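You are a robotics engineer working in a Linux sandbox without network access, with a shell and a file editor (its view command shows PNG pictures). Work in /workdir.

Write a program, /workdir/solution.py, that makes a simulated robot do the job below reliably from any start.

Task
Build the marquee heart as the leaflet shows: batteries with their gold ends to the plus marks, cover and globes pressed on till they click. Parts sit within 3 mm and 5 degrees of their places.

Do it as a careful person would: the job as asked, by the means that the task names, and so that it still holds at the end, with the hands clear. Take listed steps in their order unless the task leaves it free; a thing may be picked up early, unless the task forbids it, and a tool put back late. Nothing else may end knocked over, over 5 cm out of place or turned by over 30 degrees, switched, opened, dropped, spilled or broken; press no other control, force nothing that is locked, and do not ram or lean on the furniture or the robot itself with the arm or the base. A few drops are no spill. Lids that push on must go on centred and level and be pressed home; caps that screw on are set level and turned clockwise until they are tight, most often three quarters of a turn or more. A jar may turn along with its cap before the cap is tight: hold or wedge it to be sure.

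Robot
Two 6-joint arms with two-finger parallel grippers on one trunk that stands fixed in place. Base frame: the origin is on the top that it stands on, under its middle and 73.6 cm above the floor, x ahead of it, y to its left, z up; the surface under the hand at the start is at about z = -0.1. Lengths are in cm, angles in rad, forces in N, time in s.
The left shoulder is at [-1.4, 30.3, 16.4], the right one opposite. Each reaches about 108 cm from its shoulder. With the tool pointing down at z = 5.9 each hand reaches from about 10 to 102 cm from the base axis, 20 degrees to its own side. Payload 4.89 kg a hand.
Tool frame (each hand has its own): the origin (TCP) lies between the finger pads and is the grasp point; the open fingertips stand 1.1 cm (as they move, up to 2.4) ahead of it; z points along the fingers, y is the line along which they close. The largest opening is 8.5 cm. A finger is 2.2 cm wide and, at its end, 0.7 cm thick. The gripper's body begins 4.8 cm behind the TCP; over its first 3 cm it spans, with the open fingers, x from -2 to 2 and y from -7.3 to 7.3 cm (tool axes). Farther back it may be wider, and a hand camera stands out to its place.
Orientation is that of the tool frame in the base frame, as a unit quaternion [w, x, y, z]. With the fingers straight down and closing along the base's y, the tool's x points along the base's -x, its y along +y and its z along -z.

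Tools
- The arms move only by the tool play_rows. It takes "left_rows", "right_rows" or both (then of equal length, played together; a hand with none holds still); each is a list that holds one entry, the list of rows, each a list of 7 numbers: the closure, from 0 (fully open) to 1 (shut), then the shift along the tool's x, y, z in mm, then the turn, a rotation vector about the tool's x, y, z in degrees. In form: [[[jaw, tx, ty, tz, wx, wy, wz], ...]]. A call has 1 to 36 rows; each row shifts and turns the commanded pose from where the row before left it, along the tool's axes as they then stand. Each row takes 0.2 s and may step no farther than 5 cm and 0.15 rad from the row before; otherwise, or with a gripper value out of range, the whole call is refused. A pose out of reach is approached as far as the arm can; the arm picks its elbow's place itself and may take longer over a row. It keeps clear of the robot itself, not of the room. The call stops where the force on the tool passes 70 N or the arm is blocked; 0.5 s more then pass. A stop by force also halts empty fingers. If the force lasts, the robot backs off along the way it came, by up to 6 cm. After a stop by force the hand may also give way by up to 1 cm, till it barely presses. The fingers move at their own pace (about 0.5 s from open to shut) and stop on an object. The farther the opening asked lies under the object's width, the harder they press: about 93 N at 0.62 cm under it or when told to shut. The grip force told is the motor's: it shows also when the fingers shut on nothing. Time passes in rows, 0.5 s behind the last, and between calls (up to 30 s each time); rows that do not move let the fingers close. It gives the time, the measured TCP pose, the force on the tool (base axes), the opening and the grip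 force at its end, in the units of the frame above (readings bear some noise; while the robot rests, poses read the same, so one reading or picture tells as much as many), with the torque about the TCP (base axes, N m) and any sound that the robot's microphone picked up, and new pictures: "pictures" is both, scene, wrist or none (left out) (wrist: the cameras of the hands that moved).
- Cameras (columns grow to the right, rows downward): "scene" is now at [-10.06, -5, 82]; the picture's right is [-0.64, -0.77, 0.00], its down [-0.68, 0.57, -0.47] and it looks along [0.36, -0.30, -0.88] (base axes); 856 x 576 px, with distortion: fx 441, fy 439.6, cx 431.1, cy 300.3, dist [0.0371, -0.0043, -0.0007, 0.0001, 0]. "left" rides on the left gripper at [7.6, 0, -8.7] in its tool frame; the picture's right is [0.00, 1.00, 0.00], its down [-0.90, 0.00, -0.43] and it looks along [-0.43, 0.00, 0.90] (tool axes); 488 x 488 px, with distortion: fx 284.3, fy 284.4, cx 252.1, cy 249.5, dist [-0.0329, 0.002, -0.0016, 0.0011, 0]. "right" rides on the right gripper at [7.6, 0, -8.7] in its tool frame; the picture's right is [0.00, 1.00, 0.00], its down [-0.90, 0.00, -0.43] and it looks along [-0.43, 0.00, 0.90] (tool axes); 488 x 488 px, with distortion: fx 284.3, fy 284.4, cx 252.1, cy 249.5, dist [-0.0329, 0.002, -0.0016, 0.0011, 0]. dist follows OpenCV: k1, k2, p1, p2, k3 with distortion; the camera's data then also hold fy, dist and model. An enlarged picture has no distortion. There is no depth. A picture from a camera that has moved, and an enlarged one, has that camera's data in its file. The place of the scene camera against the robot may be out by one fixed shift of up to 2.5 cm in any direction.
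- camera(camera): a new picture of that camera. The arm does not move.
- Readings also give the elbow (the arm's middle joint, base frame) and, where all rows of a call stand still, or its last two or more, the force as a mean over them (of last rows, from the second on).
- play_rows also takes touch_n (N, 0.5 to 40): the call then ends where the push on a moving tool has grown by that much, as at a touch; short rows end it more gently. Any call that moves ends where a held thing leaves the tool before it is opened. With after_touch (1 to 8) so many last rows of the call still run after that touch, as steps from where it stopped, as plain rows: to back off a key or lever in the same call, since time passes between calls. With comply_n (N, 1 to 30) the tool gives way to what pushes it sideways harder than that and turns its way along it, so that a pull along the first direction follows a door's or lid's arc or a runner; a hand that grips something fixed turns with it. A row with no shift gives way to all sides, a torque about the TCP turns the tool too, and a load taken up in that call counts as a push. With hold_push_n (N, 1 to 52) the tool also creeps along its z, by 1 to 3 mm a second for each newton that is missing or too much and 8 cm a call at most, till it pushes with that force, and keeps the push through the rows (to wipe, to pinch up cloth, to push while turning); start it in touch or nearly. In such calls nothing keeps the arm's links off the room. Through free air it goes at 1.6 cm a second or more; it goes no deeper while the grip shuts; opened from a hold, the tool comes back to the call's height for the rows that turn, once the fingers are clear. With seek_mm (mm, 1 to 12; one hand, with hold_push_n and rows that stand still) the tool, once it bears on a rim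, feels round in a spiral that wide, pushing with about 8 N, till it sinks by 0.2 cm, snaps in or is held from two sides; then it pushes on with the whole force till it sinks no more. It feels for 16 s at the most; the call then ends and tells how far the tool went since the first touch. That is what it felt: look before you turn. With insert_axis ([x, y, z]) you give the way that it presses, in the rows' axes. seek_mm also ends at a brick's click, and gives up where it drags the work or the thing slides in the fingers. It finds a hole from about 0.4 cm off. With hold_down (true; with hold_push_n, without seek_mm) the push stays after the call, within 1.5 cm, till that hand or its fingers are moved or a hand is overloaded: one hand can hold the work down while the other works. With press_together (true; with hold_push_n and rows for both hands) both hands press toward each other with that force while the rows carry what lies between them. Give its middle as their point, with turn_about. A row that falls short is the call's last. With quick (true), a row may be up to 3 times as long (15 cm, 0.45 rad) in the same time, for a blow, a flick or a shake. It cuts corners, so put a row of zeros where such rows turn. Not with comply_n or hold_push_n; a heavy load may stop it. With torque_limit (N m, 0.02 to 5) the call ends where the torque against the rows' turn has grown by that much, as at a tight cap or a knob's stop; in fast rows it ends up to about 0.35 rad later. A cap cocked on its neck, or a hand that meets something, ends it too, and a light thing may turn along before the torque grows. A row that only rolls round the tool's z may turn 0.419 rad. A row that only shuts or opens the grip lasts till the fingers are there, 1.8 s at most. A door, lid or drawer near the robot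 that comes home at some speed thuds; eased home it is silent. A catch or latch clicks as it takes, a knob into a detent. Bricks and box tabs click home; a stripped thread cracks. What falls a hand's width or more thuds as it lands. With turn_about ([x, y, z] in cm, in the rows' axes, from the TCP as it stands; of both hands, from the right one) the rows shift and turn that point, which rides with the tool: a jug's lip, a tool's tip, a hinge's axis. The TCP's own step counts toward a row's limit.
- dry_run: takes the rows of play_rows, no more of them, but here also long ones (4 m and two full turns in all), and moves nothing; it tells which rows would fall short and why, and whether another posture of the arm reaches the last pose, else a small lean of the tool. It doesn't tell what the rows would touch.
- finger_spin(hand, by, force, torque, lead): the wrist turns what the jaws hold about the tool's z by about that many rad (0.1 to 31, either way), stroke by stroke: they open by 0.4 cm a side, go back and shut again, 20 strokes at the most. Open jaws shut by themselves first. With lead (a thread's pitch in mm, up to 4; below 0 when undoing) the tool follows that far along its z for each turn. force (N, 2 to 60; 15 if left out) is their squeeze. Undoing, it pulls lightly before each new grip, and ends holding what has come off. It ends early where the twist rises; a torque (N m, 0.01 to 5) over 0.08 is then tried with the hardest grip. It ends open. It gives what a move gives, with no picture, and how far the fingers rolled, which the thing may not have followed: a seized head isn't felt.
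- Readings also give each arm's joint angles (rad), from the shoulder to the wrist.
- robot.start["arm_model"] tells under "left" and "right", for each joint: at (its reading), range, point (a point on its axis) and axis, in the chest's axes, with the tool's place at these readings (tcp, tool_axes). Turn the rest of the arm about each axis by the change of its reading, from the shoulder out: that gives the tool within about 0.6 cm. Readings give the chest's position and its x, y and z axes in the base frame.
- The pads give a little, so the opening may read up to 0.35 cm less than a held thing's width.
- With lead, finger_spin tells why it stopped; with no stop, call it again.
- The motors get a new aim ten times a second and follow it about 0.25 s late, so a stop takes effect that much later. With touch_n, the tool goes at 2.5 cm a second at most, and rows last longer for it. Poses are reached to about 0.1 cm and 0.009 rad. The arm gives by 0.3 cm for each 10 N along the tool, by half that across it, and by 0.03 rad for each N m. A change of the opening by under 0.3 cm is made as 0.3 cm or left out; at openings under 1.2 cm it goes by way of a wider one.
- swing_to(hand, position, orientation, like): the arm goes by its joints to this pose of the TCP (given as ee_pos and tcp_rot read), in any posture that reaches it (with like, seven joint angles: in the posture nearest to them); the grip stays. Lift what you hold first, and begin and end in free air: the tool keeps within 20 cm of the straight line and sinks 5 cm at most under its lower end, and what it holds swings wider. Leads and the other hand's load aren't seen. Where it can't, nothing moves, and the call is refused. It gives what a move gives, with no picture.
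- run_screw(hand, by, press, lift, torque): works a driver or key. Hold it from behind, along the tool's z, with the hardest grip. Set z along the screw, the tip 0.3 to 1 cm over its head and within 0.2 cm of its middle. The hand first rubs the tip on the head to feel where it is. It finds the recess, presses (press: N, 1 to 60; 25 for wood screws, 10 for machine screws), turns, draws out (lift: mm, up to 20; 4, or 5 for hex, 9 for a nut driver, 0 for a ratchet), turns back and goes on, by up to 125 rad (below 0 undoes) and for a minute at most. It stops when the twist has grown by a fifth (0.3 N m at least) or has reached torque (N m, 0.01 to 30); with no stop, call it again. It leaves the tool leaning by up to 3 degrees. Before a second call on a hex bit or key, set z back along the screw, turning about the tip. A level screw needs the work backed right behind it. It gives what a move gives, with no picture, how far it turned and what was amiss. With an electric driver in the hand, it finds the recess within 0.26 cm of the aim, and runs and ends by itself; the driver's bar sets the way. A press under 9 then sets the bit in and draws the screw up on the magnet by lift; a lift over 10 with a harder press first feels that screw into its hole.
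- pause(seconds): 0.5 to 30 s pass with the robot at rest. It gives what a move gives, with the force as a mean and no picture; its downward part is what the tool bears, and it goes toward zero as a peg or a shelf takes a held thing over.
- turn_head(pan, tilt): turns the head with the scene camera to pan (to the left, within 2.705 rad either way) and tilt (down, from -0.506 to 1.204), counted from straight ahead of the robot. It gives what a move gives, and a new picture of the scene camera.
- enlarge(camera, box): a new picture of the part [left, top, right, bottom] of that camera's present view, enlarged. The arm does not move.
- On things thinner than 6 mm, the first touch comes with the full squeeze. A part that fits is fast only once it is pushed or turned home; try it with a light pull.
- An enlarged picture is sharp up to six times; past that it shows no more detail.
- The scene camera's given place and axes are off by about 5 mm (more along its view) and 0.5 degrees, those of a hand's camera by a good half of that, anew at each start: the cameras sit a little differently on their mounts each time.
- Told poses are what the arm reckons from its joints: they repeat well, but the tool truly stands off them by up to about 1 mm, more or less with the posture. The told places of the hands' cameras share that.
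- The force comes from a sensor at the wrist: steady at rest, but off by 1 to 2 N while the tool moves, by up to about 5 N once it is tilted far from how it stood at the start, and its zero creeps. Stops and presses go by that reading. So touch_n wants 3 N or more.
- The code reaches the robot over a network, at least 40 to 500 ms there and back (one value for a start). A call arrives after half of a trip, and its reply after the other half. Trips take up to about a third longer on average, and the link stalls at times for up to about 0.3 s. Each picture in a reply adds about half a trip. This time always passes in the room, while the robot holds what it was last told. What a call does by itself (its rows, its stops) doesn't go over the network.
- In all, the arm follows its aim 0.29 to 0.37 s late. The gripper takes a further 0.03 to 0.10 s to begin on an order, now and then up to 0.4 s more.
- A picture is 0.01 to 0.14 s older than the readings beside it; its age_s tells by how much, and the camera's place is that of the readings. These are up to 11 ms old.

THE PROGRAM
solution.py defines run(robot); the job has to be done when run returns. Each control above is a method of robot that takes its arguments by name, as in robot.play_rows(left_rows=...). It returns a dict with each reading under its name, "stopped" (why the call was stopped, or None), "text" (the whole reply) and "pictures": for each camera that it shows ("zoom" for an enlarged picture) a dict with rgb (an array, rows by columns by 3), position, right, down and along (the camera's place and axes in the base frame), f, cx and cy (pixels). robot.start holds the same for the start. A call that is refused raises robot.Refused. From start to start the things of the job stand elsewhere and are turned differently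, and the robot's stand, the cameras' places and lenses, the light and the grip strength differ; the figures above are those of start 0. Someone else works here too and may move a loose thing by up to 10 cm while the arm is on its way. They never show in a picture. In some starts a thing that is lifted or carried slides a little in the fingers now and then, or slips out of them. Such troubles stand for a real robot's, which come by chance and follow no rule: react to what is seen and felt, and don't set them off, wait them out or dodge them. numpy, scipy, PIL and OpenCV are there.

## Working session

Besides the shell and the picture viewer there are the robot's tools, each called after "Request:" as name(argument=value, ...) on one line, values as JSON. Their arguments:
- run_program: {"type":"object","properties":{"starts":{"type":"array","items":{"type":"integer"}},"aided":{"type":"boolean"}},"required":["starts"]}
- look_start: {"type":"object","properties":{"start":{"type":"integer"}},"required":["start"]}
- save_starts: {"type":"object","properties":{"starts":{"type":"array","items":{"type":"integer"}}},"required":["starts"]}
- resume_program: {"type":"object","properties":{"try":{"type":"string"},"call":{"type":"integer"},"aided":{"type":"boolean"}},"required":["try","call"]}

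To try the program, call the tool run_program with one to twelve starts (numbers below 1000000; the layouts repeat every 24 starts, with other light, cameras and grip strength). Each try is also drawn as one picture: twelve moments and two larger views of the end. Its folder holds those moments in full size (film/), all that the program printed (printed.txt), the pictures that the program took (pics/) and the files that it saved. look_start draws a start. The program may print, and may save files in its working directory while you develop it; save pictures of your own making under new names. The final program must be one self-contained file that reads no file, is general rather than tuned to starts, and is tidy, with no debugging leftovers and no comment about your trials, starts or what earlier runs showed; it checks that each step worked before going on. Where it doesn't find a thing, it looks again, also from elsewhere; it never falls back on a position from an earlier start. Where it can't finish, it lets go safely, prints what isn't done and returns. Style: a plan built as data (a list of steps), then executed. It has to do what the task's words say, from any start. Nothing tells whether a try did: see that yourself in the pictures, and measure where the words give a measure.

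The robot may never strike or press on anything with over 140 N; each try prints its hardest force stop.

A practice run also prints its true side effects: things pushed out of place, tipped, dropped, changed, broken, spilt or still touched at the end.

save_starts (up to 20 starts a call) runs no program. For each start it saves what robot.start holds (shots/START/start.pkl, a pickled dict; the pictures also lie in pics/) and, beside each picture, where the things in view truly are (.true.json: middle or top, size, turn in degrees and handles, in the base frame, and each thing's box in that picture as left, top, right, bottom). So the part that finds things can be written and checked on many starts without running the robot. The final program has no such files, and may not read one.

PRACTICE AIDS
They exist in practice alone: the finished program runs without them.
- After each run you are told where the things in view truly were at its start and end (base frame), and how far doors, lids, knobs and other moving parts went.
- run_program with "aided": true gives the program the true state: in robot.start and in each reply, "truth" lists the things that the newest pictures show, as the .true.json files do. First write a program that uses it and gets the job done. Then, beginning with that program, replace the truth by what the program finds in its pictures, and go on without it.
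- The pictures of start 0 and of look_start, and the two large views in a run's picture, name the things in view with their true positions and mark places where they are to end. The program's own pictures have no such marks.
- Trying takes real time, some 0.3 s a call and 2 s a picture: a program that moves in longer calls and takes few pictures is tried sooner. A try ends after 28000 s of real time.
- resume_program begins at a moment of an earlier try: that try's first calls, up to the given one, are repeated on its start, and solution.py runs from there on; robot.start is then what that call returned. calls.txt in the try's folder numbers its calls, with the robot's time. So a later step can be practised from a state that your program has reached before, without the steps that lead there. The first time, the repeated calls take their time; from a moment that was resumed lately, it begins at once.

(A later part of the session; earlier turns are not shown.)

```bash
cd /workdir; cat src/20_arm.py
```

```text
# ---------------------------------------------------------------- the arms

WRIST_OFFSET, UPPER_ARM, FOREARM, WRIST_LINK, TOOL_LENGTH = 13.4, 42.5, 39.2, 10.0, 24.2
FULL_GAP = 8.5
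PAD_HALF_WIDTH = 1.1
STIFFNESS = 32.0                      # N per cm along the tool
PLUMB_LEAN = 25.5 * DEG               # the lean at which the hand camera looks straight down
ROW_SHIFT, ROW_TURN = 4.6, 0.14
HEAD_STAND = np.vstack([balls(np.vstack([ring(3.2, z, 12) for z in (0, 2, 4, 5.5)]), 2.0),
                        balls(np.linspace((-8, 0, 9), (5, 0, 9), 8), 3.2),
                        balls(np.linspace((0, 0, 10), (-4, 0, 72), 26), 3.0),
                        balls([(-8, 0, 80)], 11.0)])


def fingertip(gap):
    """How far the fingertips stand ahead of the TCP at this opening."""
    return np.interp(gap, [0, 2, 3.5, 5, 6, 7, 8.5], [2.42, 2.40, 2.29, 2.09, 1.90, 1.64, 1.10])


def gripper_boxes(gap):
    """The gripper as boxes (low and high corners) in tool axes, for one of its mirrored halves."""
    half, tip = gap / 2, fingertip(gap)
    return np.array([
        [(-1.1, half, tip - 4.2), (1.1, half + 0.68, tip)],
        [(-0.9, half, tip - 4.4), (0.9, half + 1.35, tip - 0.7)],
        [(-1.4, half, -4.8), (1.4, half + 2.0, tip - 3.6)],
        [(-1.95, 0.0, -4.8), (1.95, half + 3.4, tip - 4.4)],
        [(-2.0, 0.0, -10.0), (2.0, 6.3 + 0.13 * gap, -3.8)],
        [(-3.8, 0.0, -14.5), (3.8, 4.2, -9.6)],
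        [(-5.6, 0.0, -11.9), (-3.0, 1.9, -8.0)],
        [(3.0, 0.0, -12.5), (9.9, 1.7, -8.0)]])


class Linkage:
    """Kinematics and rough shape of one arm. The left arm is the mirror image of the right."""

    def __init__(self, model, chest):
        self.shoulder = np.add(chest, model['point'][0])
        self.mirror = np.diag([1.0, -np.sign(self.shoulder[1]), 1.0])
        self.limits = np.delete(np.array(model['range']), 2, axis=0)

    @staticmethod
    def _axes(q):
        out, side = level(q[0]), level(q[0] + np.pi / 2)
        upper, fore, link = (out * np.sin(a) + EZ * np.cos(a)
                             for a in (q[1], q[1] + q[2], q[1] + q[2] - q[3] + np.pi / 2))
        along = np.cos(q[4]) * side + np.sin(q[4]) * np.cross(side, link)
        return side, upper, fore, link, along

    def tool(self, q):
        side, upper, fore, link, z = self._axes(q)
        x = -link * np.cos(q[5]) - np.cross(z, link) * np.sin(q[5])
        tcp = (WRIST_OFFSET * side + UPPER_ARM * upper + FOREARM * fore
               + WRIST_LINK * link + TOOL_LENGTH * z)
        return pose(self.shoulder + self.mirror @ tcp,
                    self.mirror @ np.c_[x, np.cross(z, x), z] @ self.mirror)

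    def joints(self, tool, slack=0.05):
        """The elbow-up joint angles for a tool pose, or None where it is out of reach."""
        axes = self.mirror @ tool[:3, :3] @ self.mirror
        x, z = axes[:, 0], axes[:, 2]
        wrist = self.mirror @ (tool[:3, 3] - self.shoulder) - TOOL_LENGTH * z
        radius = np.hypot(*wrist[:2])
        if radius < WRIST_OFFSET + 3:
            return None
        pan = heading(wrist) - np.arcsin(WRIST_OFFSET / radius)
        out, side = level(pan), level(pan + np.pi / 2)
        if abs(z @ side) > 0.94:
            return None
        link = unit(np.cross(z, side))
        reach, rise = (wrist - WRIST_LINK * link) @ out, wrist[2] - WRIST_LINK * link[2]
        cosine = (reach ** 2 + rise ** 2 - UPPER_ARM ** 2 - FOREARM ** 2) / (2 * UPPER_ARM * FOREARM)
        if not -1 < cosine < np.cos(0.3 + slack):
            return None
        elbow = np.arccos(cosine)
        lift = np.arctan2(reach, rise) - np.arctan2(FOREARM * np.sin(elbow), UPPER_ARM + FOREARM * cosine)
        pitch = lift + elbow + np.arctan2(link[2], link @ out)
        q = np.array([pan, lift, elbow, pitch, np.arccos(z @ side),
                      np.arctan2(-x @ np.cross(z, link), -x @ link)])
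        inside = (q > self.limits[:, 0] + slack) & (q < self.limits[:, 1] - slack)
        return q if inside.all() else None

    def shape(self, q):
        """Balls that cover the base with the upper arm, the forearm, and the wrist."""
        side, upper, fore, link, z = self._axes(q)
        elbow = UPPER_ARM * upper
        knuckle = elbow + FOREARM * fore
        wrist = knuckle + WRIST_OFFSET * side + WRIST_LINK * link

        def rods(*items):
            return np.vstack([balls(self.shoulder + np.linspace(a, b, int(length(b - a) / 3) + 2)
                                    @ self.mirror, radius) for a, b, radius in items])

        return (rods((-17 * EZ, -15 * EZ, 7.6), (-12 * EZ, 2 * EZ, 6.3), (0 * side, 16 * side, 6.5),
                     (13.8 * side, elbow + 13.8 * side, 5.4), (elbow, elbow + 16 * side, 6.5)),
                rods((elbow + 0.7 * side, knuckle + 0.7 * side, 4.3)),
                rods((knuckle - 2 * side, knuckle + WRIST_OFFSET * side, 4.3),
                     (wrist - 12.5 * link, wrist, 4.3), (wrist - 2.5 * z, wrist + 9 * z, 4.2)))


def ball_gap(a, b):
    if not len(a) or not len(b):
        return np.inf
    return (length(a[:, None, :3] - b[None, :, :3]) - a[:, None, 3] - b[None, :, 3]).min()


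def gripper_gap(tool, gap, obstacles):
    """The least distance between the gripper and a set of balls."""
    if not len(obstacles):
        return np.inf
    local = apply(inverse(tool), obstacles[:, :3])
    local[:, 1] = np.abs(local[:, 1])
    boxes = gripper_boxes(gap)
    outside = np.maximum(boxes[:, 0] - local[:, None], local[:, None] - boxes[:, 1])
    distance = length(np.maximum(outside, 0)) + np.minimum(outside.max(-1), 0)
    return (distance - obstacles[:, 3:]).min()


def gripper_corners(tool, gap):
    boxes = gripper_boxes(gap)
    corners = np.where(grid(*[(0, 1)] * 3) > 0, boxes[:, 1:], boxes[:, :1]).reshape(-1, 3)
    return apply(tool, np.vstack([corners, corners * (1, -1, 1)]))


class Hand:
    """One arm with its gripper and camera."""

    def __init__(self, robot, name, bench):
        self.robot, self.name, self.bench = robot, name, bench
        self.linkage = Linkage(robot.start['arm_model'][name], robot.start['chest position'])
        self.reply = robot.start
        self.aim = self.measured()
        self.opening = FULL_GAP
        self.load = NO_BALLS
        self.clicks = 0
        self.white = None
        self.correction = np.eye(4)
        self.lens = robot.start['pictures'][name]
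        self.mount, self.mount_count = inverse(self.aim) @ camera_pose(self.lens), 1

    # ---- readings

    def read(self, what):
        return np.array(self.reply[f'{self.name}_{what}'], float)

    def measured(self):
        return pose(self.read('ee_pos'), Rotation.from_quat(np.roll(self.read('tcp_rot'), -1)).as_matrix())

    @property
    def gap(self):
        return float(self.read('finger_gap'))

    @property
    def q(self):
        return np.delete(self.read('joint angles'), 2)

    def outline(self):
        """Balls that cover this whole arm, for the other arm to keep clear of."""
        gripper = balls(apply(self.aim, [(0, 0, -2), (0, 0, -8), (5, 0, -10)]), 7.5)
        return np.vstack([*self.linkage.shape(self.q), gripper])

    # ---- pictures

    def picture(self, target, span=np.inf):
        """A picture from the hand camera, enlarged to span cm around the target."""
        wide = self.view_from(self.aim)
        rows, columns = wide.rgb.shape[:2]
        size = int(np.clip(span * wide.scale(target), columns / 6, min(rows, columns)))
        corner = np.clip(np.round(wide.project(target) - size / 2), 0, (columns - size, rows - size))
        box = [int(v) for v in (*corner, *(corner + size))]
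        data = self.robot.enlarge(camera=self.name, box=box)['pictures']['zoom']
        told = camera_pose(data)
        self.mount_count += 1
        self.mount = blend(self.mount, inverse(self.measured()) @ told, 1 / self.mount_count)
        view = View(data, told @ self.correction)
        view.tool, view.gap, view.white = told @ inverse(self.mount), self.gap, self.white
        if length(view.tool[:3, 3] - self.aim[:3, 3]) < 0.25 and length(self.read('force')) < 6:
            self.aim = view.tool
        return view

    def view_from(self, tool):
        """The hand camera as it would stand at a tool pose."""
        view = View(self.lens, tool @ self.mount @ self.correction)
        view.tool, view.gap = tool, self.gap
        return view

    def viewpoint(self, target, distance, yaw, lean=PLUMB_LEAN, aside=0.0, raised=10 * DEG):
        """The tool pose that shows the target by these angles aside from and above the picture's middle."""
        sight = distance * unit([np.tan(aside), -np.tan(raised), 1])
        return pinned(attitude(yaw, lean), apply(self.mount, sight), target)

    # ---- planning

    def clearance(self, tool, obstacles, gap=None, slack=0.08):
        """Room left at a pose: round the gripper, under it, and round the arm.

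        The gripper counts as it is now, with its load, or else empty at the given gap.
        """
        q = self.linkage.joints(tool, slack)
        if q is None:
            return -np.inf, -np.inf, -np.inf
        load = carried(tool, self.load if gap is None else NO_BALLS)
        gap = max(self.gap, self.opening) if gap is None else gap
        root, forearm, wrist = self.linkage.shape(q)
        near = obstacles[length(obstacles[:, :3] - apply(tool, (0, 0, -5))) - obstacles[:, 3] < 22]
        around = min(gripper_gap(tool, gap, near), ball_gap(load, near))
        lowest = np.vstack([gripper_corners(tool, gap), load[:, :3] - load[:, 3:] * EZ])
        under = (lowest[:, 2] - self.bench.floor(lowest)).min()
        links = np.vstack([root[root[:, 2] > 22], forearm, wrist])
        tall = obstacles[obstacles[:, 2] + obstacles[:, 3] > links[:, 2].min() - 10]
        arm = min(ball_gap(links, tall) - 1.5, wrist[:, 2].min() - 8, ball_gap(wrist, root) - 2.5,
                  gripper_gap(tool, gap, root) - 1.8, gripper_gap(tool, gap, forearm),
                  gripper_gap(tool, gap, HEAD_STAND) - 1.0, ball_gap(load, root))
        return around, under, arm

    def can_stand(self, tool, margin=1.5):
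        around, under, arm = self.clearance(tool, self.bench.obstacles(self))
        return min(around, under) > margin and arm > 0.5

    def _crossing(self, start, end, style):
        """Poses from start to end that turn the joints evenly; None where one is out of reach."""
        q0, q1 = self.linkage.joints(start, -0.02), self.linkage.joints(end, 0.0)
        if q0 is None or q1 is None:
            return None
        a, b = start[:3, 3] - self.linkage.shoulder, end[:3, 3] - self.linkage.shoulder

        def at(share):
            tool = self.linkage.tool(q0 + share * (q1 - q0))
            line = a + share * (b - a)
            if style == 'arc':
                radius = (1 - share) * np.hypot(*a[:2]) + share * np.hypot(*b[:2])
                line[:2] = radius * level(heading(a) + share * (heading(b) - heading(a)))[:2]
            return tool if style == 'joints' else pose(self.linkage.shoulder + line, tool[:3, :3])

        count = int(max(length(b - a) / 3.8, np.abs(q1 - q0).max() / 0.13)) + 1
        return [at(k / count) for k in range(1, count)] + [end]

    def allowed(self, path):
        """Asks the robot whether it would follow the path to its end."""
        path = spaced(self.aim, path, 50.0, 1.0)
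        path = path[::-(len(path) // 36 + 1)][::-1]
        return not path or 'in reach' in self.robot.dry_run(**self._rows([self.aim, *path]))['text']

    def route(self, end):
        """A clear way from here to the pose, as a list of poses, or None."""
        obstacles = self.bench.obstacles(self)
        ends = [(tool[:3, 3], np.array(self.clearance(tool, obstacles, slack=-0.02))) for tool in (self.aim, end)]
        if not np.isfinite(ends[1][1]).any():
            return None
        wanted = np.array([1.8, 2.0, 0.5])

        def clear(path):
            before, tight = self.linkage.joints(self.aim, -0.02), False
            for tool in spaced(self.aim, path, 2.0, 0.12):
                need = np.min([wanted] + [room - 0.25 + 0.15 * length(tool[:3, 3] - at) for at, room in ends], 0)
                q = self.linkage.joints(tool, 0.0)
                if q is None or np.abs(q - before).max() > 0.6:
                    return False
                room = np.array(self.clearance(tool, obstacles, slack=0.0))
                if (room < need).any():
                    return False
                before, tight = q, tight or room[2] < 4.5
            return not tight or self.allowed(path)

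        top = max(self.aim[2, 3], end[2, 3])
        for height in (None, top, top + 4, top + 9, top + 16, top + 26):
            start, stop = (tool if height is None else shifted(tool, (height - tool[2, 3]) * EZ)
                           for tool in (self.aim, end))
            for style in ('line', 'arc', 'joints'):
                crossing = self._crossing(start, stop, style)
                if crossing is not None and clear([start, *crossing, end]):
                    return [start, *crossing, end]
        return None

    # ---- moving

    def _rows(self, poses):
        closure = 1 - self.opening / FULL_GAP
        steps = [inverse(a) @ b for a, b in zip(poses, poses[1:])]
        rows = [[closure, *(10 * s[:3, 3]).tolist(), *(turn_vector(s[:3, :3]) / DEG).tolist()] for s in steps]
        return {f'{self.name}_rows': [rows]}

    def _play(self, poses, **options):
        """Plays one row per pose. Returns whether an asked-for touch ended it."""
        for first in range(0, len(poses), 36):
            part = [self.aim, *poses[first:first + 36]]
            self.reply = self.robot.play_rows(**self._rows(part), **options)
            self.clicks += sum(line.startswith('heard') and ('snap' in line or 'click' in line)
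                               for line in self.reply['text'].splitlines())
            now, stopped = self.measured(), self.reply['stopped']
            if stopped and 'as much as was asked' in stopped:
                line = spaced(part[0], part[1:], 0.02, 0.01)
                self.aim = min(line, key=lambda tool: length(tool[:3, 3] - now[:3, 3]))
                return True
            lag = inverse(now) @ part[-1]
            give = 0.4 + 1.5 * length(self.read('force')) / STIFFNESS
            if stopped or length(lag[:3, 3]) > give or length(turn_vector(lag[:3, :3])) > 0.1:
                self.aim = now
                raise Setback(f'the {self.name} arm stopped short: {stopped or "out of reach"}')
            self.aim = part[-1]
        return False

    def slide(self, *poses, step=ROW_SHIFT, **options):
        """Moves straight through the poses, by at most step cm a row."""
        return self._play(spaced(self.aim, poses, step, ROW_TURN) or [self.aim], **options)

    def travel(self, end, path=None):
        path = path or self.route(end)
        if path is None:
            raise Setback(f'no clear way for the {self.name} arm')
        self.slide(*path)
        self.aim = blend(self.aim, self.measured(), 0.5)

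    def travel_to_any(self, poses, margin=1.5):
        """Goes to the first of the poses that is clear and has a clear way to it."""
        tries = 0
        for tool in poses:
            if tries < 8 and self.can_stand(tool, margin):
                tries += 1
                path = self.route(tool)
                if path is not None:
                    self.travel(tool, path)
                    return True
        return False

    def rise(self, height):
        if self.aim[2, 3] < height - 0.5:
            self.slide(shifted(self.aim, (height - self.aim[2, 3]) * EZ), step=2.5)

    def jaws(self, opening):
        self.opening = float(np.clip(opening, 0, FULL_GAP))
        self._play([self.aim])


def spaced(start, poses, shift, angle):
    """The path through the poses, cut into steps no longer than shift and angle."""
    result = []
    for end in poses:
        step = inverse(start) @ end
        size = max(length(step[:3, 3]) / shift, length(turn_vector(step[:3, :3])) / angle)
        if size > 1e-4:
            count = int(np.ceil(size))
            result += [blend(start, end, k / count) for k in range(1, count + 1)]
            start = end
    return result
```

```bash
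cd /workdir; cat src/25_kit.py src/30_bench.py
```

```text
# ---------------------------------------------------------------- the kit

def mirrored(*points):
    return np.array(sorted({(x, side * y) for x, y in points for side in (1, -1)}), float)


def at_height(points, z):
    return np.c_[np.asarray(points, float)[:, :2], np.full(len(points), z)]


def rectangle(x, y, z=0.0):
    return at_height([(x, -y), (x, y), (-x, y), (-x, -y)], z)


def heart(radius, z):
    """The heart whose lobes have this radius; all such hearts run parallel."""
    lobe, flank = np.array([3.49, 5.392]), 134.25 * DEG
    angles = np.linspace(-np.arcsin(lobe[1] / radius), flank, 40)
    arc = lobe + radius * np.c_[np.cos(angles), np.sin(angles)]
    tip = (arc[-1] @ level(flank)[:2] / np.cos(flank), 0)
    return at_height(np.vstack([arc, tip, (arc * (1, -1))[:0:-1]]), z)


def depth_in(polygon, points):
    """How far inside the polygon each of the flat points lies."""
    polygon = np.ascontiguousarray(polygon[:, :2], np.float32)
    return np.array([cv2.pointPolygonTest(polygon, (float(p[0]), float(p[1])), True) for p in points])


def plus_mark(centre):
    arm = at_height([(0.625, -0.16), (0.625, 0.16), (0.16, 0.16)], 0)
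    return strokes(np.vstack([arm @ turn(k * np.pi / 2 * EZ).T for k in range(4)]) + centre, step=1)


SHELL_FLOOR, SHELL_RIM, BOX_TOP, LED_TIP, BOARD_THICKNESS = 0.42, 4.39, 2.33, 4.8, 0.9
RIM_OUTSIDE, RIM_INSIDE = heart(6.613, SHELL_RIM), heart(6.272, SHELL_RIM)
RIM_LINES = np.vstack([strokes(RIM_OUTSIDE, 0, 0.6), strokes(RIM_INSIDE, -1, 0.6)])
RIM_LINES[:len(RIM_LINES) // 2, 6] = 1
BATTERY_AXIS, COVER_TOP, FACE_TOP, GLOBE_MIDDLE = 1.47, 2.5, 3.87, 5.43
SLOTS = (-1.15, 1.15)
WHITE_POSTS = mirrored((4.85, 0), (5.19, 9.35), (-3.97, 4.01))
YELLOW_POSTS = mirrored((7.75, 4.74), (0.05, 8.04), (-8.0, 0))
POSTS = np.vstack([WHITE_POSTS, YELLOW_POSTS])

# Colours as the least and the most of each tone, counted from the shell's white.
WHITE = np.array([(-0.8, -0.09, -0.08), (0.9, 0.05, 0.07)])
YELLOW = np.array([(-1.4, 0.02, 0.37), (0.6, 0.24, 1.3)])
GOLD = np.array([(-1.4, 0.03, 0.15), (0.6, 0.4, 1.3)])
BLACK = np.array([(-2.5, -0.17, -0.17), (-0.4, 0.05, 0.07)])
GREY = np.array([(-1.0, -0.14, -0.15), (0.4, 0.02, 0.0)])
RED = np.array([(-1.8, 0.35, -0.5), (0.3, 1.5, 0.3)])


def is_coloured(view, points, colour):
    tone = np.median(view.sample(view.project(points)), 0) - view.white
    return bool(((tone > colour[0]) & (tone < colour[1])).all())


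def open_shell_outline(eye):
    lines = [RIM_LINES] + [plus_mark((x, -4.095, SHELL_FLOOR)) for x in SLOTS]
    for side in (1, -1):
        z = BOX_TOP if side * eye[1] < 2.968 else SHELL_FLOOR
        lines.append(strokes(at_height(side * np.array([(2, 2.968), (-2, 2.968)]), z), -1, 0.5, closed=False))
    return np.vstack(lines)


@dataclass
class Pinch:
    """A way to take a part between the fingers, with the lean that suits it best."""
    middle: np.ndarray
    across: np.ndarray
    width: float
    approach: np.ndarray
    cost: float = 0.0
    lean: float = 0.0


class Kind:
    """What is known of one kind of part.

    plan, yaws, cell and patches tell how it looks from above, and rest how high its frame lies
    then. span is the width of a close picture of it, and steady how little it moves if nothing
    happens to it. body covers it with balls, and foot holds the points that it can rest on.
    The fingertips go down to grip_depth under the middle of a pinch. It is lowered into its
    seat from entry cm above, and has found the way in once it is less than caught cm above.
    """
    cell, clicks = 0.15, True
    steady = np.repeat([0.025, 0.008], 3)

    def seated_outline(self, eye):
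        return self.outline(eye)

    def guesses(self, views, frame):
        """Poses to start a fit from, given a frame found from above."""
        return [shifted(frame, z * EZ) for z in (0, 0.7, -0.7)]

    def seatings(self, seat, held):
        """The poses, all alike, in which it can take its seat."""
        return [seat]

    def skew(self, frame, seat):
        return min(length(turn_vector(frame[:3, :3].T @ s[:3, :3])) for s in self.seatings(seat, None))

    def unrest(self, rotation):
        """How far it is from a stable and handy way of lying."""
        return between(rotation[:, 2], EZ)


class Globe(Kind):
    """A ball with a neck. Its frame lies in the ball's middle; the neck points along -z."""
    radius, neck_radius, neck_end, hole_radius = 1.05, 0.7, 1.55, 0.375
    rest, span, grip_depth, entry, caught = 1.05, 6.0, 0.85, 2.0, 0.55
    plan, yaws = strokes(ring(1.08, 0, 40)), (0.0,)
    steady = np.repeat([0.04, 0.1], 3)
    body = np.array([(0, 0, 0, 1.05), (0, 0, -1.0, 0.8)])
    foot = np.vstack([radius * all_round(200), ring(neck_radius, -neck_end)])

    def __init__(self, name, colour):
        self.name = name
        self.patches = [(ring(0.55, 0, 12), colour)]

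    def limb(self, eye):
        near = self.radius ** 2 / length(eye)
        return ring(np.sqrt(self.radius ** 2 - near ** 2), near, 36) @ swing(EZ, unit(eye)).T

    def outline(self, eye):
        limb = self.limb(eye)
        neck = silhouette(np.vstack([ring(self.neck_radius, z) for z in (-0.75, -self.neck_end)]), eye)
        lines = []
        for own, other in ((limb, neck), (neck, limb)):
            cut = strokes(own, step=0.15)
            lines.append(cut[depth_in(flattened(other, eye), flattened(middles(cut), eye)) < -0.3])
        if unit(eye + self.neck_end * EZ)[2] < -0.35:
            lines.append(strokes(ring(self.hole_radius, -self.neck_end, 16)[::-1], -1))
        return np.vstack(lines)

    def guesses(self, views, frame):
        ball, _ = fit_outline(views, lambda eye: strokes(self.limb(eye)), frame, (0.5, 0.3, 0.15))
        frames = [pose(ball[:3, 3], swing(EZ, axis)) for axis in all_round(120)]
        scores = [sum(edge_score(view, f, self.outline(apply(inverse(f), view.eye))) for view in views)
                  for f in frames]
        return [frames[k] for k in np.argsort(scores)[:-5:-1]]

    def pinches(self, frame):
        """The fingers lean along the neck, so that it can be turned to point down."""
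        axis = frame[:3, 2]
        for k in range(24):
            across = level(heading(axis) + k * 15 * DEG)
            neck = abs(across @ axis) * self.neck_end + length(np.cross(across, axis)) * self.neck_radius
            lean = np.arctan2(axis @ np.cross(across, EZ), axis[2]) % (2 * np.pi)
            lean = min(lean, 50 * DEG) if lean < 200 * DEG else 0.0
            left = between(-axis, turn(lean * across) @ -EZ)
            half = max(self.radius, neck)
            yield Pinch(frame[:3, 3], across, 2 * half, -EZ, left + 2 * (half - self.radius), lean)

    def seatings(self, seat, held):
        return [nudged(seat, (0, 0, 0, 0, 0, k * 15 * DEG)) for k in range(24)]

    def skew(self, frame, seat):
        """On its post it can only lean about the mouth of its neck, and that shifts the ball."""
        return max(length((frame - seat)[:2, 3]) - 0.05, 0) / self.neck_end

    def unrest(self, rotation):
        tilt = between(rotation[:, 2], EZ)
        return min(2 * tilt, abs(tilt - np.pi / 2) + 4 * DEG)


class Battery(Kind):
    """Its frame lies in its middle, with x toward the gold end."""
    name = 'battery'
    radius, half, band = 0.715, 2.405, 0.79
    rest, span, grip_depth, entry, caught = 0.72, 9.0, 0.46, 2.5, 0.85
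    plan, yaws = strokes(rectangle(2.42, 0.74), step=0.15), np.arange(24) * 7.5 * DEG
    patches = [(grid((1.2, 1.6, 2), (-0.4, 0, 0.4), [0]), GOLD), (grid((0, -1, -2), (-0.4, 0, 0.4), [0]), BLACK)]
    body = balls(np.linspace(-1.85 * EX, 1.85 * EX, 9), radius)
    girth = np.roll(ring(radius, 0, 32), 1, axis=1)
    foot = np.vstack([girth - half * EX, girth + half * EX])

    def outline(self, eye):
        band = strokes(self.girth + self.band * EX)
        return np.vstack([strokes(silhouette(self.foot, eye), step=0.2),
                          band[unit(middles(band)[:, 1:]) @ unit(eye)[1:] > 0.4]])

    def guesses(self, views, frame):
        return [nudged(frame, (0, 0, 0, 0, tilt * DEG, 0)) for tilt in (0, 18, -18)]

    def pinches(self, frame):
        axis = frame[:3, 0]
        across = unit(np.cross(EZ, axis))
        for side in (1, -1):
            for along in (0, 1.2, -1.2):
                yield Pinch(frame[:3, 3] + along * axis, side * across, 2 * self.radius,
                            np.cross(across, axis), 0.4 * abs(along))
            yield Pinch(frame[:3, 3], side * unit(axis * (1, 1, 0)), 2 * self.half + 0.2, -EZ, 1.2)

    def seatings(self, seat, held):
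        fingers = held[2, :3]
        return [nudged(seat, (0, 0, 0, np.arctan2(-fingers[1], -fingers[2]), 0, 0))]

    def skew(self, frame, seat):
        return between(frame[:3, 0], seat[:3, 0])

    def unrest(self, rotation):
        return abs(np.arcsin(rotation[2, 0]))


class Cover(Kind):
    """Its frame lies in the middle of its top, with y along its length."""
    name = 'cover'
    half = np.array([2.59, 3.25])
    rest, span, grip_depth, entry, caught = 0.95, 11.0, 0.3, 1.8, 0.55
    plan, yaws = strokes(rectangle(*half), step=0.15), np.arange(36) * 5 * DEG
    patches = [(grid((-1.8, 0, 1.8), [y], [0]), GREY) for y in (-2.4, 2.4)]
    body = balls(grid(np.linspace(-2.15, 2.15, 6), np.linspace(-2.8, 2.8, 7), [-0.5]), 0.5)
    foot = np.vstack([rectangle(*half), rectangle(*half, -0.94)])

    def outline(self, eye):
        hull = strokes(silhouette(self.foot, eye))
        return np.vstack([strokes(rectangle(*self.half)), hull[middles(hull)[:, 2] < 0]])

    def pinches(self, frame):
        for side, k, along in product((1, -1), (1, 0), (0, 1.3, -1.3)):
            middle = apply(frame, -0.38 * EZ) + along * frame[:3, 1 - k]
            yield Pinch(middle, side * frame[:3, k], 2 * self.half[k], -frame[:3, 2], 0.3 * (1 - k + abs(along)))

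    def seatings(self, seat, held):
        return [seat, nudged(seat, (0, 0, 0, 0, 0, np.pi))]


class Face(Kind):
    """Its frame lies on its top, under the rose by which it is gripped."""
    name = 'face'
    rose_width = 3.0
    rest, span, grip_depth, entry, caught = 1.0, 29.0, 1.0, 2.2, 0.2
    cell, clicks = 0.45, False
    foot = heart(6.175, 0)
    plan, yaws = strokes(foot, step=0.5), np.arange(90) * 4 * DEG
    patches = [(ring(2, 0, 12) + (x, y, 0), RED) for x, y in ((-5, 0), (3, 6), (3, -6))]
    holes = np.vstack([strokes(ring(0.41, 0, 10) + (x, y, 0)) for x, y in POSTS])
    body = np.vstack([balls(middles(strokes(heart(5.9, -0.2), step=0.4))[::4], 0.3),
                      balls(ring(0.8, 1.2, 8), 1.1)])

    def outline(self, eye):
        return np.vstack([self.plan, self.holes])

    def seated_outline(self, eye):
        edge = middles(self.plan)
        at_rim = edge + (eye - edge) * (SHELL_RIM - FACE_TOP) / eye[2]
        return np.vstack([self.plan[depth_in(RIM_INSIDE, at_rim) > 0.05], self.holes])

    def pinches(self, frame):
        for k in range(12):
            yield Pinch(apply(frame, 1.3 * EZ), frame[:3, :3] @ level(k * 30 * DEG), self.rose_width, -frame[:3, 2])


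WHITE_GLOBE, YELLOW_GLOBE = Globe('white globe', WHITE), Globe('yellow globe', YELLOW)
BATTERY, COVER, FACE = Battery(), Cover(), Face()
KINDS = (FACE, COVER, BATTERY, WHITE_GLOBE, YELLOW_GLOBE)


def fit_part(kind, views, guesses):
    """The pose in which a part fits the views best, and the share of its outline that was found."""
    reaches = kind.span * np.array([0.06, 0.04, 0.02, 0.012, 0.012])
    return max((fit_outline(views, kind.outline, guess, reaches) for guess in guesses), key=lambda fit: fit[1])


def refit_part(kind, views, expected, outline=None):
    """As fit_part, for a part whose pose is known: it is taken to have moved no more than the views demand."""
    fits = [fit_outline(views, outline or kind.outline, expected, reaches, freedom * kind.steady)
            for freedom, reaches in ((1, (0.15, 0.15)), (4, (0.3, 0.15, 0.15)), (14, (0.6, 0.4, 0.2, 0.15)))]
    return next(fit for fit in fits if fit[1] > max(share for _, share in fits) - 0.15)


def has_its_colours(kind, view, frame):
    return all(is_coloured(view, apply(frame, points), colour) for points, colour in kind.patches)

# ---------------------------------------------------------------- the workplace

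def fixtures():
    """The shell, the pegs and rails of its board, and the walls round it, as balls in the kit's frame."""
    wall = middles(strokes(heart(6.44, 0), step=0.4))[::2]
    along_box = np.linspace(-2.1, 2.1, 9)
    return np.vstack(
        [balls(at_height(wall, z), 0.25) for z in np.linspace(0.6, SHELL_RIM - 0.25, 5)]
        + [balls(at_height(POSTS, z), r) for z, r in ((1, 0.65), (1.9, 0.65), (2.8, 0.65), (3.9, 0.3), (4.5, 0.3))]
        + [balls(grid(along_box, (-2.78, 2.78), (1.4, BOX_TOP - 0.2)), 0.2),
           balls(grid(along_box, (-1.6, 1.6), [1.05]), 0.2),
           balls(grid((1, 8), -17.8 - 5.2 * np.arange(5), [0.2]), 0.38),
           balls(grid((-6.55, -8.45, -11.55, -13.45), (-17.7, -21.3), [0.4]), 0.4),
           balls(at_height(mirrored((3.5, 12.6), (-6.5, 5.8), (10.7, 5.4)), 0.7), 0.6),
           balls(grid(np.linspace(-3.3, 5.5, 10), (25.3, 34.7), [0.4]), 0.5),
           balls(grid([40], np.arange(-72, 97, 8), np.arange(0, 72, 8)), 6.0),
           balls(grid(np.arange(-16, 40, 8), [103], np.arange(0, 72, 8)), 6.0)])


FIXTURES = fixtures()
BOARD, TABLE = np.array([(-17, -42), (15, 42)]), np.array([(-56, -59), (34, 60)])
BASE_PLATE = np.array([10.0, 10.0, 1.2])
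LEAFLET_SLOPE, LEAFLET_HALF = 60 * DEG, np.array([14.9, 21.0])
LEAFLET_LINES = strokes(rectangle(*LEAFLET_HALF), step=1.0)
LEAFLET_BODY = np.vstack([balls(grid(np.linspace(-13.4, 14, 16), np.linspace(-20.2, 20.2, 22), [-0.8]), 1.1),
                          balls(grid(np.linspace(-2, 10, 4), (-18.5, 18.5), (-4, -8)), 2.8)])


def within(box, points, margin=0.0):
    return ((points[..., :2] > box[0] - margin) & (points[..., :2] < box[1] + margin)).all(-1)


@dataclass(eq=False)
class Part:
    kind: Kind
    frame: np.ndarray
    measured: bool = False
    doubt: float = 0.0

    @property
    def position(self):
        return self.frame[:3, 3]

    @property
    def body(self):
        return carried(self.frame, self.kind.body) + (0, 0, 0, 0 if self.measured else 0.25)

    def is_near(self, point):
        return length(self.position - point) < self.kind.span / 4

    def hides(self, point, eye):
        """Whether some of this part lies on the line of sight through the point."""
        body = carried(self.frame, self.kind.body)
        return bool((length(np.cross(body[:, :3] - eye, unit(point - eye))) < body[:, 3] + 0.1).any())


class Bench:
    """What the robot knows of its workplace."""

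    def __init__(self, robot):
        self.left, self.right = self.hands = [Hand(robot, name, self) for name in ('left', 'right')]
        self.kit = self.leaflet = None
        self.loose, self.fitted, self.mishaps = [], [], []

    def other(self, hand):
        return self.left if hand is self.right else self.right

    def is_fitted(self, kind):
        return any(part.kind is kind for part in self.fitted)

    def floor(self, points):
        """The height of what lies under each point: table, board, shell, face or an arm's base plate."""
        points = np.atleast_2d(points)
        if self.kit is None:
            return np.full(len(points), 15.0)
        local = apply(inverse(self.kit), points)
        z = np.where(within(BOARD, local, 0.15), 0.0, -BOARD_THICKNESS)
        for hand in self.hands:
            on_plate = (np.abs(points - hand.linkage.shoulder)[:, :2] < BASE_PLATE[:2] + 0.15).all(1)
            z[on_plate] = BASE_PLATE[2] - BOARD_THICKNESS
        near = np.flatnonzero(length(local[:, :2]) < 13.5)
        z[near[depth_in(RIM_INSIDE, local[near]) > 0]] = FACE_TOP if self.is_fitted(FACE) else SHELL_FLOOR
        return self.kit[2, 3] + z

    def furniture(self):
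        """Balls that cover all that stands fast."""
        if self.kit is None:
            return HEAD_STAND
        return np.vstack([HEAD_STAND, carried(self.kit, FIXTURES), carried(self.leaflet, LEAFLET_BODY),
                          *(part.body for part in self.fitted if part.kind is not BATTERY)])

    def clutter(self, but=None):
        return np.vstack([NO_BALLS] + [part.body for part in self.loose if part is not but])

    def obstacles(self, hand):
        return np.vstack([self.furniture(), self.other(hand).outline(), self.clutter()])

    def in_sight(self, eye, target):
        """Whether nothing that stands fast, and neither arm's base, hides the target."""
        bases = [balls(np.linspace(hand.linkage.shoulder * (1, 1, 0), hand.linkage.shoulder + 4 * EZ, 6), 7.0)
                 for hand in self.hands]
        line = target + np.arange(1.8, length(eye - target), 0.8)[:, None] * unit(eye - target)
        return ball_gap(balls(line, 0.7), np.vstack([self.furniture(), *bases])) > 0

    def on_leaflet(self, eye, point):
        sheet = np.append(LEAFLET_HALF, 0.1)
        eye, point = apply(inverse(self.leaflet), [eye, point])
        return bool(behind_box(eye, point + 0.04 * (point - eye), -sheet, sheet))

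    def before_open_shell(self, eye, point):
        eye, point = apply(inverse(self.kit), [eye, point])
        line = [eye + (point - eye) * (z - eye[2]) / (point[2] - eye[2]) for z in (point[2], SHELL_RIM)]
        return not self.is_fitted(FACE) and depth_in(RIM_OUTSIDE, line).max() > -0.5

    def sightings(self, view, missing=None):
        """The loose parts that a view shows. A kind that is missing is looked for more eagerly."""
        found, charts = [], {}
        for kind, z in product(KINDS, (0.7, FACE_TOP + 1) if self.is_fitted(FACE) else (0.7,)):
            charts[z, kind.cell] = charts.get((z, kind.cell)) or Chart(view, self.kit[2, 3] + z, kind.cell)
            for frame, score in charts[z, kind.cell].matches(kind.plan, kind.yaws, 0.33 if kind is missing else 0.48):
                if kind is BATTERY and not has_its_colours(kind, view, frame):
                    frame = nudged(frame, (0, 0, 0, 0, 0, np.pi))
                if not view.shows(frame[:3, 3], 6) or not has_its_colours(kind, view, frame):
                    continue
                height = self.floor(frame[:3, 3])[0] + kind.rest
                position = view.on_level(view.project(frame[:3, 3]), height)
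                if (abs(height - frame[2, 3]) < 2 and within(TABLE, apply(inverse(self.kit), position))
                        and not self.on_leaflet(view.eye, position)
                        and (kind is missing or not self.before_open_shell(view.eye, position))
                        and not any(other.hides(position, view.eye) for other in found + self.fitted)):
                    found.append(Part(kind, pose(position, frame[:3, :3]), doubt=5 * max(0.7 - score, 0)))
        return found

    def note(self, parts):
        """Adds sightings to the loose parts; one that lies where a like part is known is that part."""
        for part in parts:
            for old in self.loose[:]:
                if old.kind is part.kind and old not in parts and old.is_near(part.position):
                    self.loose.remove(old)
                    part.doubt = min(part.doubt, old.doubt)
            self.loose.append(part)

    def failures(self, part):
        """The hands that failed to pick up such a part at this place, one entry for each time."""
        return [hand for hand, kind, place in self.mishaps if kind is part.kind and part.is_near(place)]

    def doubt(self, part):
        return part.doubt + len(self.failures(part))
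```

```bash
cd /workdir; cat src/40_looking.py
```

```text
# ---------------------------------------------------------------- looking

WORK_AHEAD = 36.0                     # how far ahead of the robot the search for the shell begins
CALIBRATION_LOOKS = ((30, 0, 15, 28), (27, 85, 40, 28), (27, -85, -5, 28), (19, -150, 20, 13))
SURVEY = ((0, 32), (3, 0), (4, -22), (4, -42), (-19, -40), (-19, -18))
WIDER_SURVEY = ((-20, 6), (-20, 30), (-38, -46), (-38, -22), (-38, 14), (20, -36), (20, -52), (12, -10),
                (12, 12), (20, 36), (0, 48), (0, 16), (-4, 0), (-6, -16), (-6, -52))


class Lookout:
    """Finds and measures things with the camera of the working hand."""

    def __init__(self, robot):
        self.robot, self.bench = robot, Bench(robot)
        self.hand = self.bench.right

    def park(self, hand, work_y):
        """Takes a hand well to its own side of the work."""
        side = np.sign(hand.linkage.shoulder[1])
        y = side * np.clip(side * work_y + 62, 20, 90)
        x = hand.linkage.shoulder[0] + np.sqrt(max(36 ** 2 - (y - hand.linkage.shoulder[1]) ** 2, 15 ** 2))
        if length(hand.aim[:3, 3] - (x, y, 38)) > 6:
            hand.travel_to_any(pose((x + ahead, y, 38), attitude(0)) for ahead in (0, 6))

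    def find_shell(self):
        """Looks along the table, starting where the head looks, till the shell shows."""
        scene, hand = self.robot.start['pictures']['scene'], self.hand
        gaze = View(scene, camera_pose(scene)).on_level((scene['cx'], scene['cy']), 0)
        for aside, yaw in ((-8, 0), (-24, 0), (10, 0), (-8, -1), (-42, -0.5), (28, 0.5), (46, 0.5)):
            target = (WORK_AHEAD, gaze[1] + aside, 0)
            self.park(self.bench.other(hand), target[1])
            if not hand.travel_to_any(hand.viewpoint(target, 50, yaw + k, 15 * DEG) for k in (0, 0.8, -0.8)):
                continue
            view = hand.picture(target)
            chart = Chart(view, SHELL_RIM + 0.4, 0.45)
            for frame, _ in chart.matches(strokes(RIM_OUTSIDE, step=0.5), np.arange(120) * 3 * DEG, 0.55)[:3]:
                floor = np.median(view.sample(view.project(apply(frame, ring(5)))), 0)
                if floor[1] < RED[0, 1]:
                    return fit_outline([view], open_shell_outline, shifted(frame, -SHELL_RIM * EZ),
                                       (1, 0.6, 0.4), (1, 1, 1, 0.003, 0.003, 0.1))[0]
        raise Setback('the heart shell is nowhere to be seen')

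    def find_leaflet(self):
        bench, hand = self.bench, self.hand
        target = apply(bench.kit, (20, 0, 5))
        guesses = [bench.kit @ pose((23.9, y, 12.5), turn(-LEAFLET_SLOPE * EY)) for y in np.arange(-9, 9.1, 1.5)]
        bench.leaflet = guesses[len(guesses) // 2]
        if hand.travel_to_any(hand.viewpoint(target, 48, 0, lean * DEG, raised=16 * DEG) for lean in (0, 15)):
            view = hand.picture(target)
            fits = [fit_outline([view], lambda eye: LEAFLET_LINES, guess, (1.2, 0.6, 0.3),
                                (0.3, 1, 0.3, 0.01, 0.002, 0.01)) for guess in guesses]
            bench.leaflet = max(fits, key=lambda fit: fit[1])[0]

    def shell_outline(self, eye):
        if self.bench.is_fitted(FACE):
            return RIM_LINES[RIM_LINES[:, 6] > 0]
        return RIM_LINES if self.bench.is_fitted(COVER) else open_shell_outline(eye)

    def calibrate(self):
        """Looks at the shell from several sides, to learn its pose and how the camera sits on the hand."""
        bench, hand, views = self.bench, self.hand, []
        centre = bench.kit[:3, 3]
        outward = heading(centre - hand.linkage.shoulder)
        for distance, yaw, lean, span in CALIBRATION_LOOKS:
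            if hand.travel_to_any(hand.viewpoint(centre, distance + more, outward + share * yaw * DEG, lean * DEG)
                                  for more in (0, 6) for share in (1, 0.75, -1, 0.5)):
                views.append(hand.picture(centre, span))
        if len(views) < 3:
            raise Setback(f'the {hand.name} hand cannot look at the shell')
        before = views[0].frame
        kit, share = fit_outline(views, self.shell_outline, bench.kit, (1, 0.6, 0.4, 0.25, 0.15, 0.15),
                                 (1, 1, 1, 0.002, 0.002, 0.1), calibrate=True)
        if share < 0.6:
            raise Setback('the shell does not fit its pictures')
        bench.kit, hand.correction = kit, hand.correction @ inverse(before) @ views[0].frame
        bare = middles(strokes(heart(6.44, SHELL_RIM))) if bench.is_fitted(FACE) else ring(5.5, SHELL_FLOOR)
        hand.white = np.median(views[0].sample(views[0].project(apply(kit, bare))), 0)

    def follow_shell(self, views, lift=0.003):
        """Corrects the shell's pose by these views. Returns whether they show it where it was."""
        kit, share = fit_outline(views, self.shell_outline, self.bench.kit, (0.3, 0.15, 0.15),
                                 (0.3, 0.3, lift, 0.0003, 0.0003, 0.02))
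        if share > 0.55:
            self.bench.kit = kit
        return share > 0.55

    def check_shell(self):
        """Measures the shell again; if it is not where it was, looks for it."""
        views, centre = [], apply(self.bench.kit, (0, 0, SHELL_RIM + 2))
        for _ in range(2):
            if self.turn_to(centre, 28, 24, views):
                views.append(self.hand.picture(centre, 28))
        if not self.follow_shell(views, lift=0.1):
            self.bench.kit = self.find_shell()
            self.calibrate()
        return views

    def take_over(self, hand):
        """Makes this hand the working one."""
        if hand is not self.hand:
            self.park(self.hand, self.bench.kit[1, 3])
            self.hand = hand
            if hand.white is not None:
                self.check_shell()
        if hand.white is None:
            self.calibrate()

    def turn_to(self, target, distance, span, apart=()):
        """Brings the camera where it sees span cm round the target, from another side than these views."""
        bench, hand = self.bench, self.hand
        now = heading(hand.aim[:3, 1]) - np.pi / 2
        ways = sorted(product((0, 45, -45, 90, -90, 135, -135, 180), (25, 0, 48), (-22, 22, 0), (0, 7, 16)),
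                      key=lambda way: abs(way[0]) / 60 + abs(way[1] - 25) / 30 + (way[2] == 0) / 4 + way[3] / 7)

        def poses():
            for yaw, lean, aside, more in ways:
                tool = hand.viewpoint(target, distance + more, now + yaw * DEG, lean * DEG, aside * DEG)
                view = hand.view_from(tool)
                if (all(between(view.eye - target, other.eye - target) > 30 * DEG for other in apart)
                        and view.shows(target + ring(0.4 * span)).all() and bench.in_sight(view.eye, target)):
                    yield tool

        return hand.travel_to_any(poses(), 2.0)

    def survey(self, spots, missing=None):
        """Looks at each spot of the table, or only till a part of the missing kind shows."""
        bench = self.bench
        for spot in spots:
            target = apply(bench.kit, (*spot, 0))
            if self.turn_to(target + 5 * EZ, 27, 28):
                bench.note(bench.sightings(self.hand.picture(target), missing))
            if any(part.kind is missing and bench.doubt(part) < 0.5 for part in bench.loose):
                return

    def find(self, kind):
        """The most promising loose part of a kind; searches the table if none is known."""
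        bench = self.bench
        if not any(part.kind is kind and bench.doubt(part) < 2 for part in bench.loose):
            here = apply(inverse(bench.kit), self.hand.aim[:3, 3])[:2]
            self.survey([here, *sorted(SURVEY + WIDER_SURVEY, key=lambda spot: length(spot - here))], kind)
        known = [part for part in bench.loose if part.kind is kind]
        if not known:
            raise Setback(f'no {kind.name} is to be seen')
        return min(known, key=lambda part: bench.doubt(part) + 0.01 * length(part.position - bench.kit[:3, 3]))

    def study(self, part):
        """Measures a loose part from two sides, and notes its neighbours."""
        bench, hand, kind, views = self.bench, self.hand, part.kind, []
        for _ in range(2):
            if not self.turn_to(part.position, max(20, kind.span + 2), kind.span, views):
                raise OutOfReach(f'the {hand.name} hand cannot look at the {kind.name}')
            if not views:
                seen = bench.sightings(hand.picture(part.position, kind.span + 20))
                same = [other for other in seen if other.kind is kind and other.is_near(part.position)]
                part.frame = same[0].frame if same else part.frame
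                bench.loose = [old for old in bench.loose if length(old.position - part.position) > 6]
                bench.note([other for other in seen if other not in same[:1]])
            views.append(hand.picture(part.position, kind.span))
        frame, share = fit_part(kind, views, kind.guesses(views, part.frame))
        if share < 0.45 or not any(has_its_colours(kind, view, frame) for view in views):
            raise Setback(f'no {kind.name} lies where one was seen')
        part.frame, part.measured, part.doubt = frame, True, 0.0
        bench.note([part])

    def inspect(self, step):
        """Measures a part in its seat. Returns its pose, or None if it is not there."""
        bench, hand, views, wide = self.bench, self.hand, [], []
        seat = bench.kit @ step.seat
        for _ in range(2):
            if not self.turn_to(seat[:3, 3], max(22, step.kind.span + 2), step.kind.span, views):
                raise OutOfReach(f'the {hand.name} hand cannot look at {step.name}')
            views.append(hand.picture(seat[:3, 3], step.kind.span))
            wide.append(hand.picture(bench.kit[:3, 3], 32))
        self.follow_shell(wide)
        frame, share = refit_part(step.kind, views, bench.kit @ step.seat, step.kind.seated_outline)
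        there = share > 0.4 and any(has_its_colours(step.kind, view, frame) for view in views)
        return frame if there else None
```

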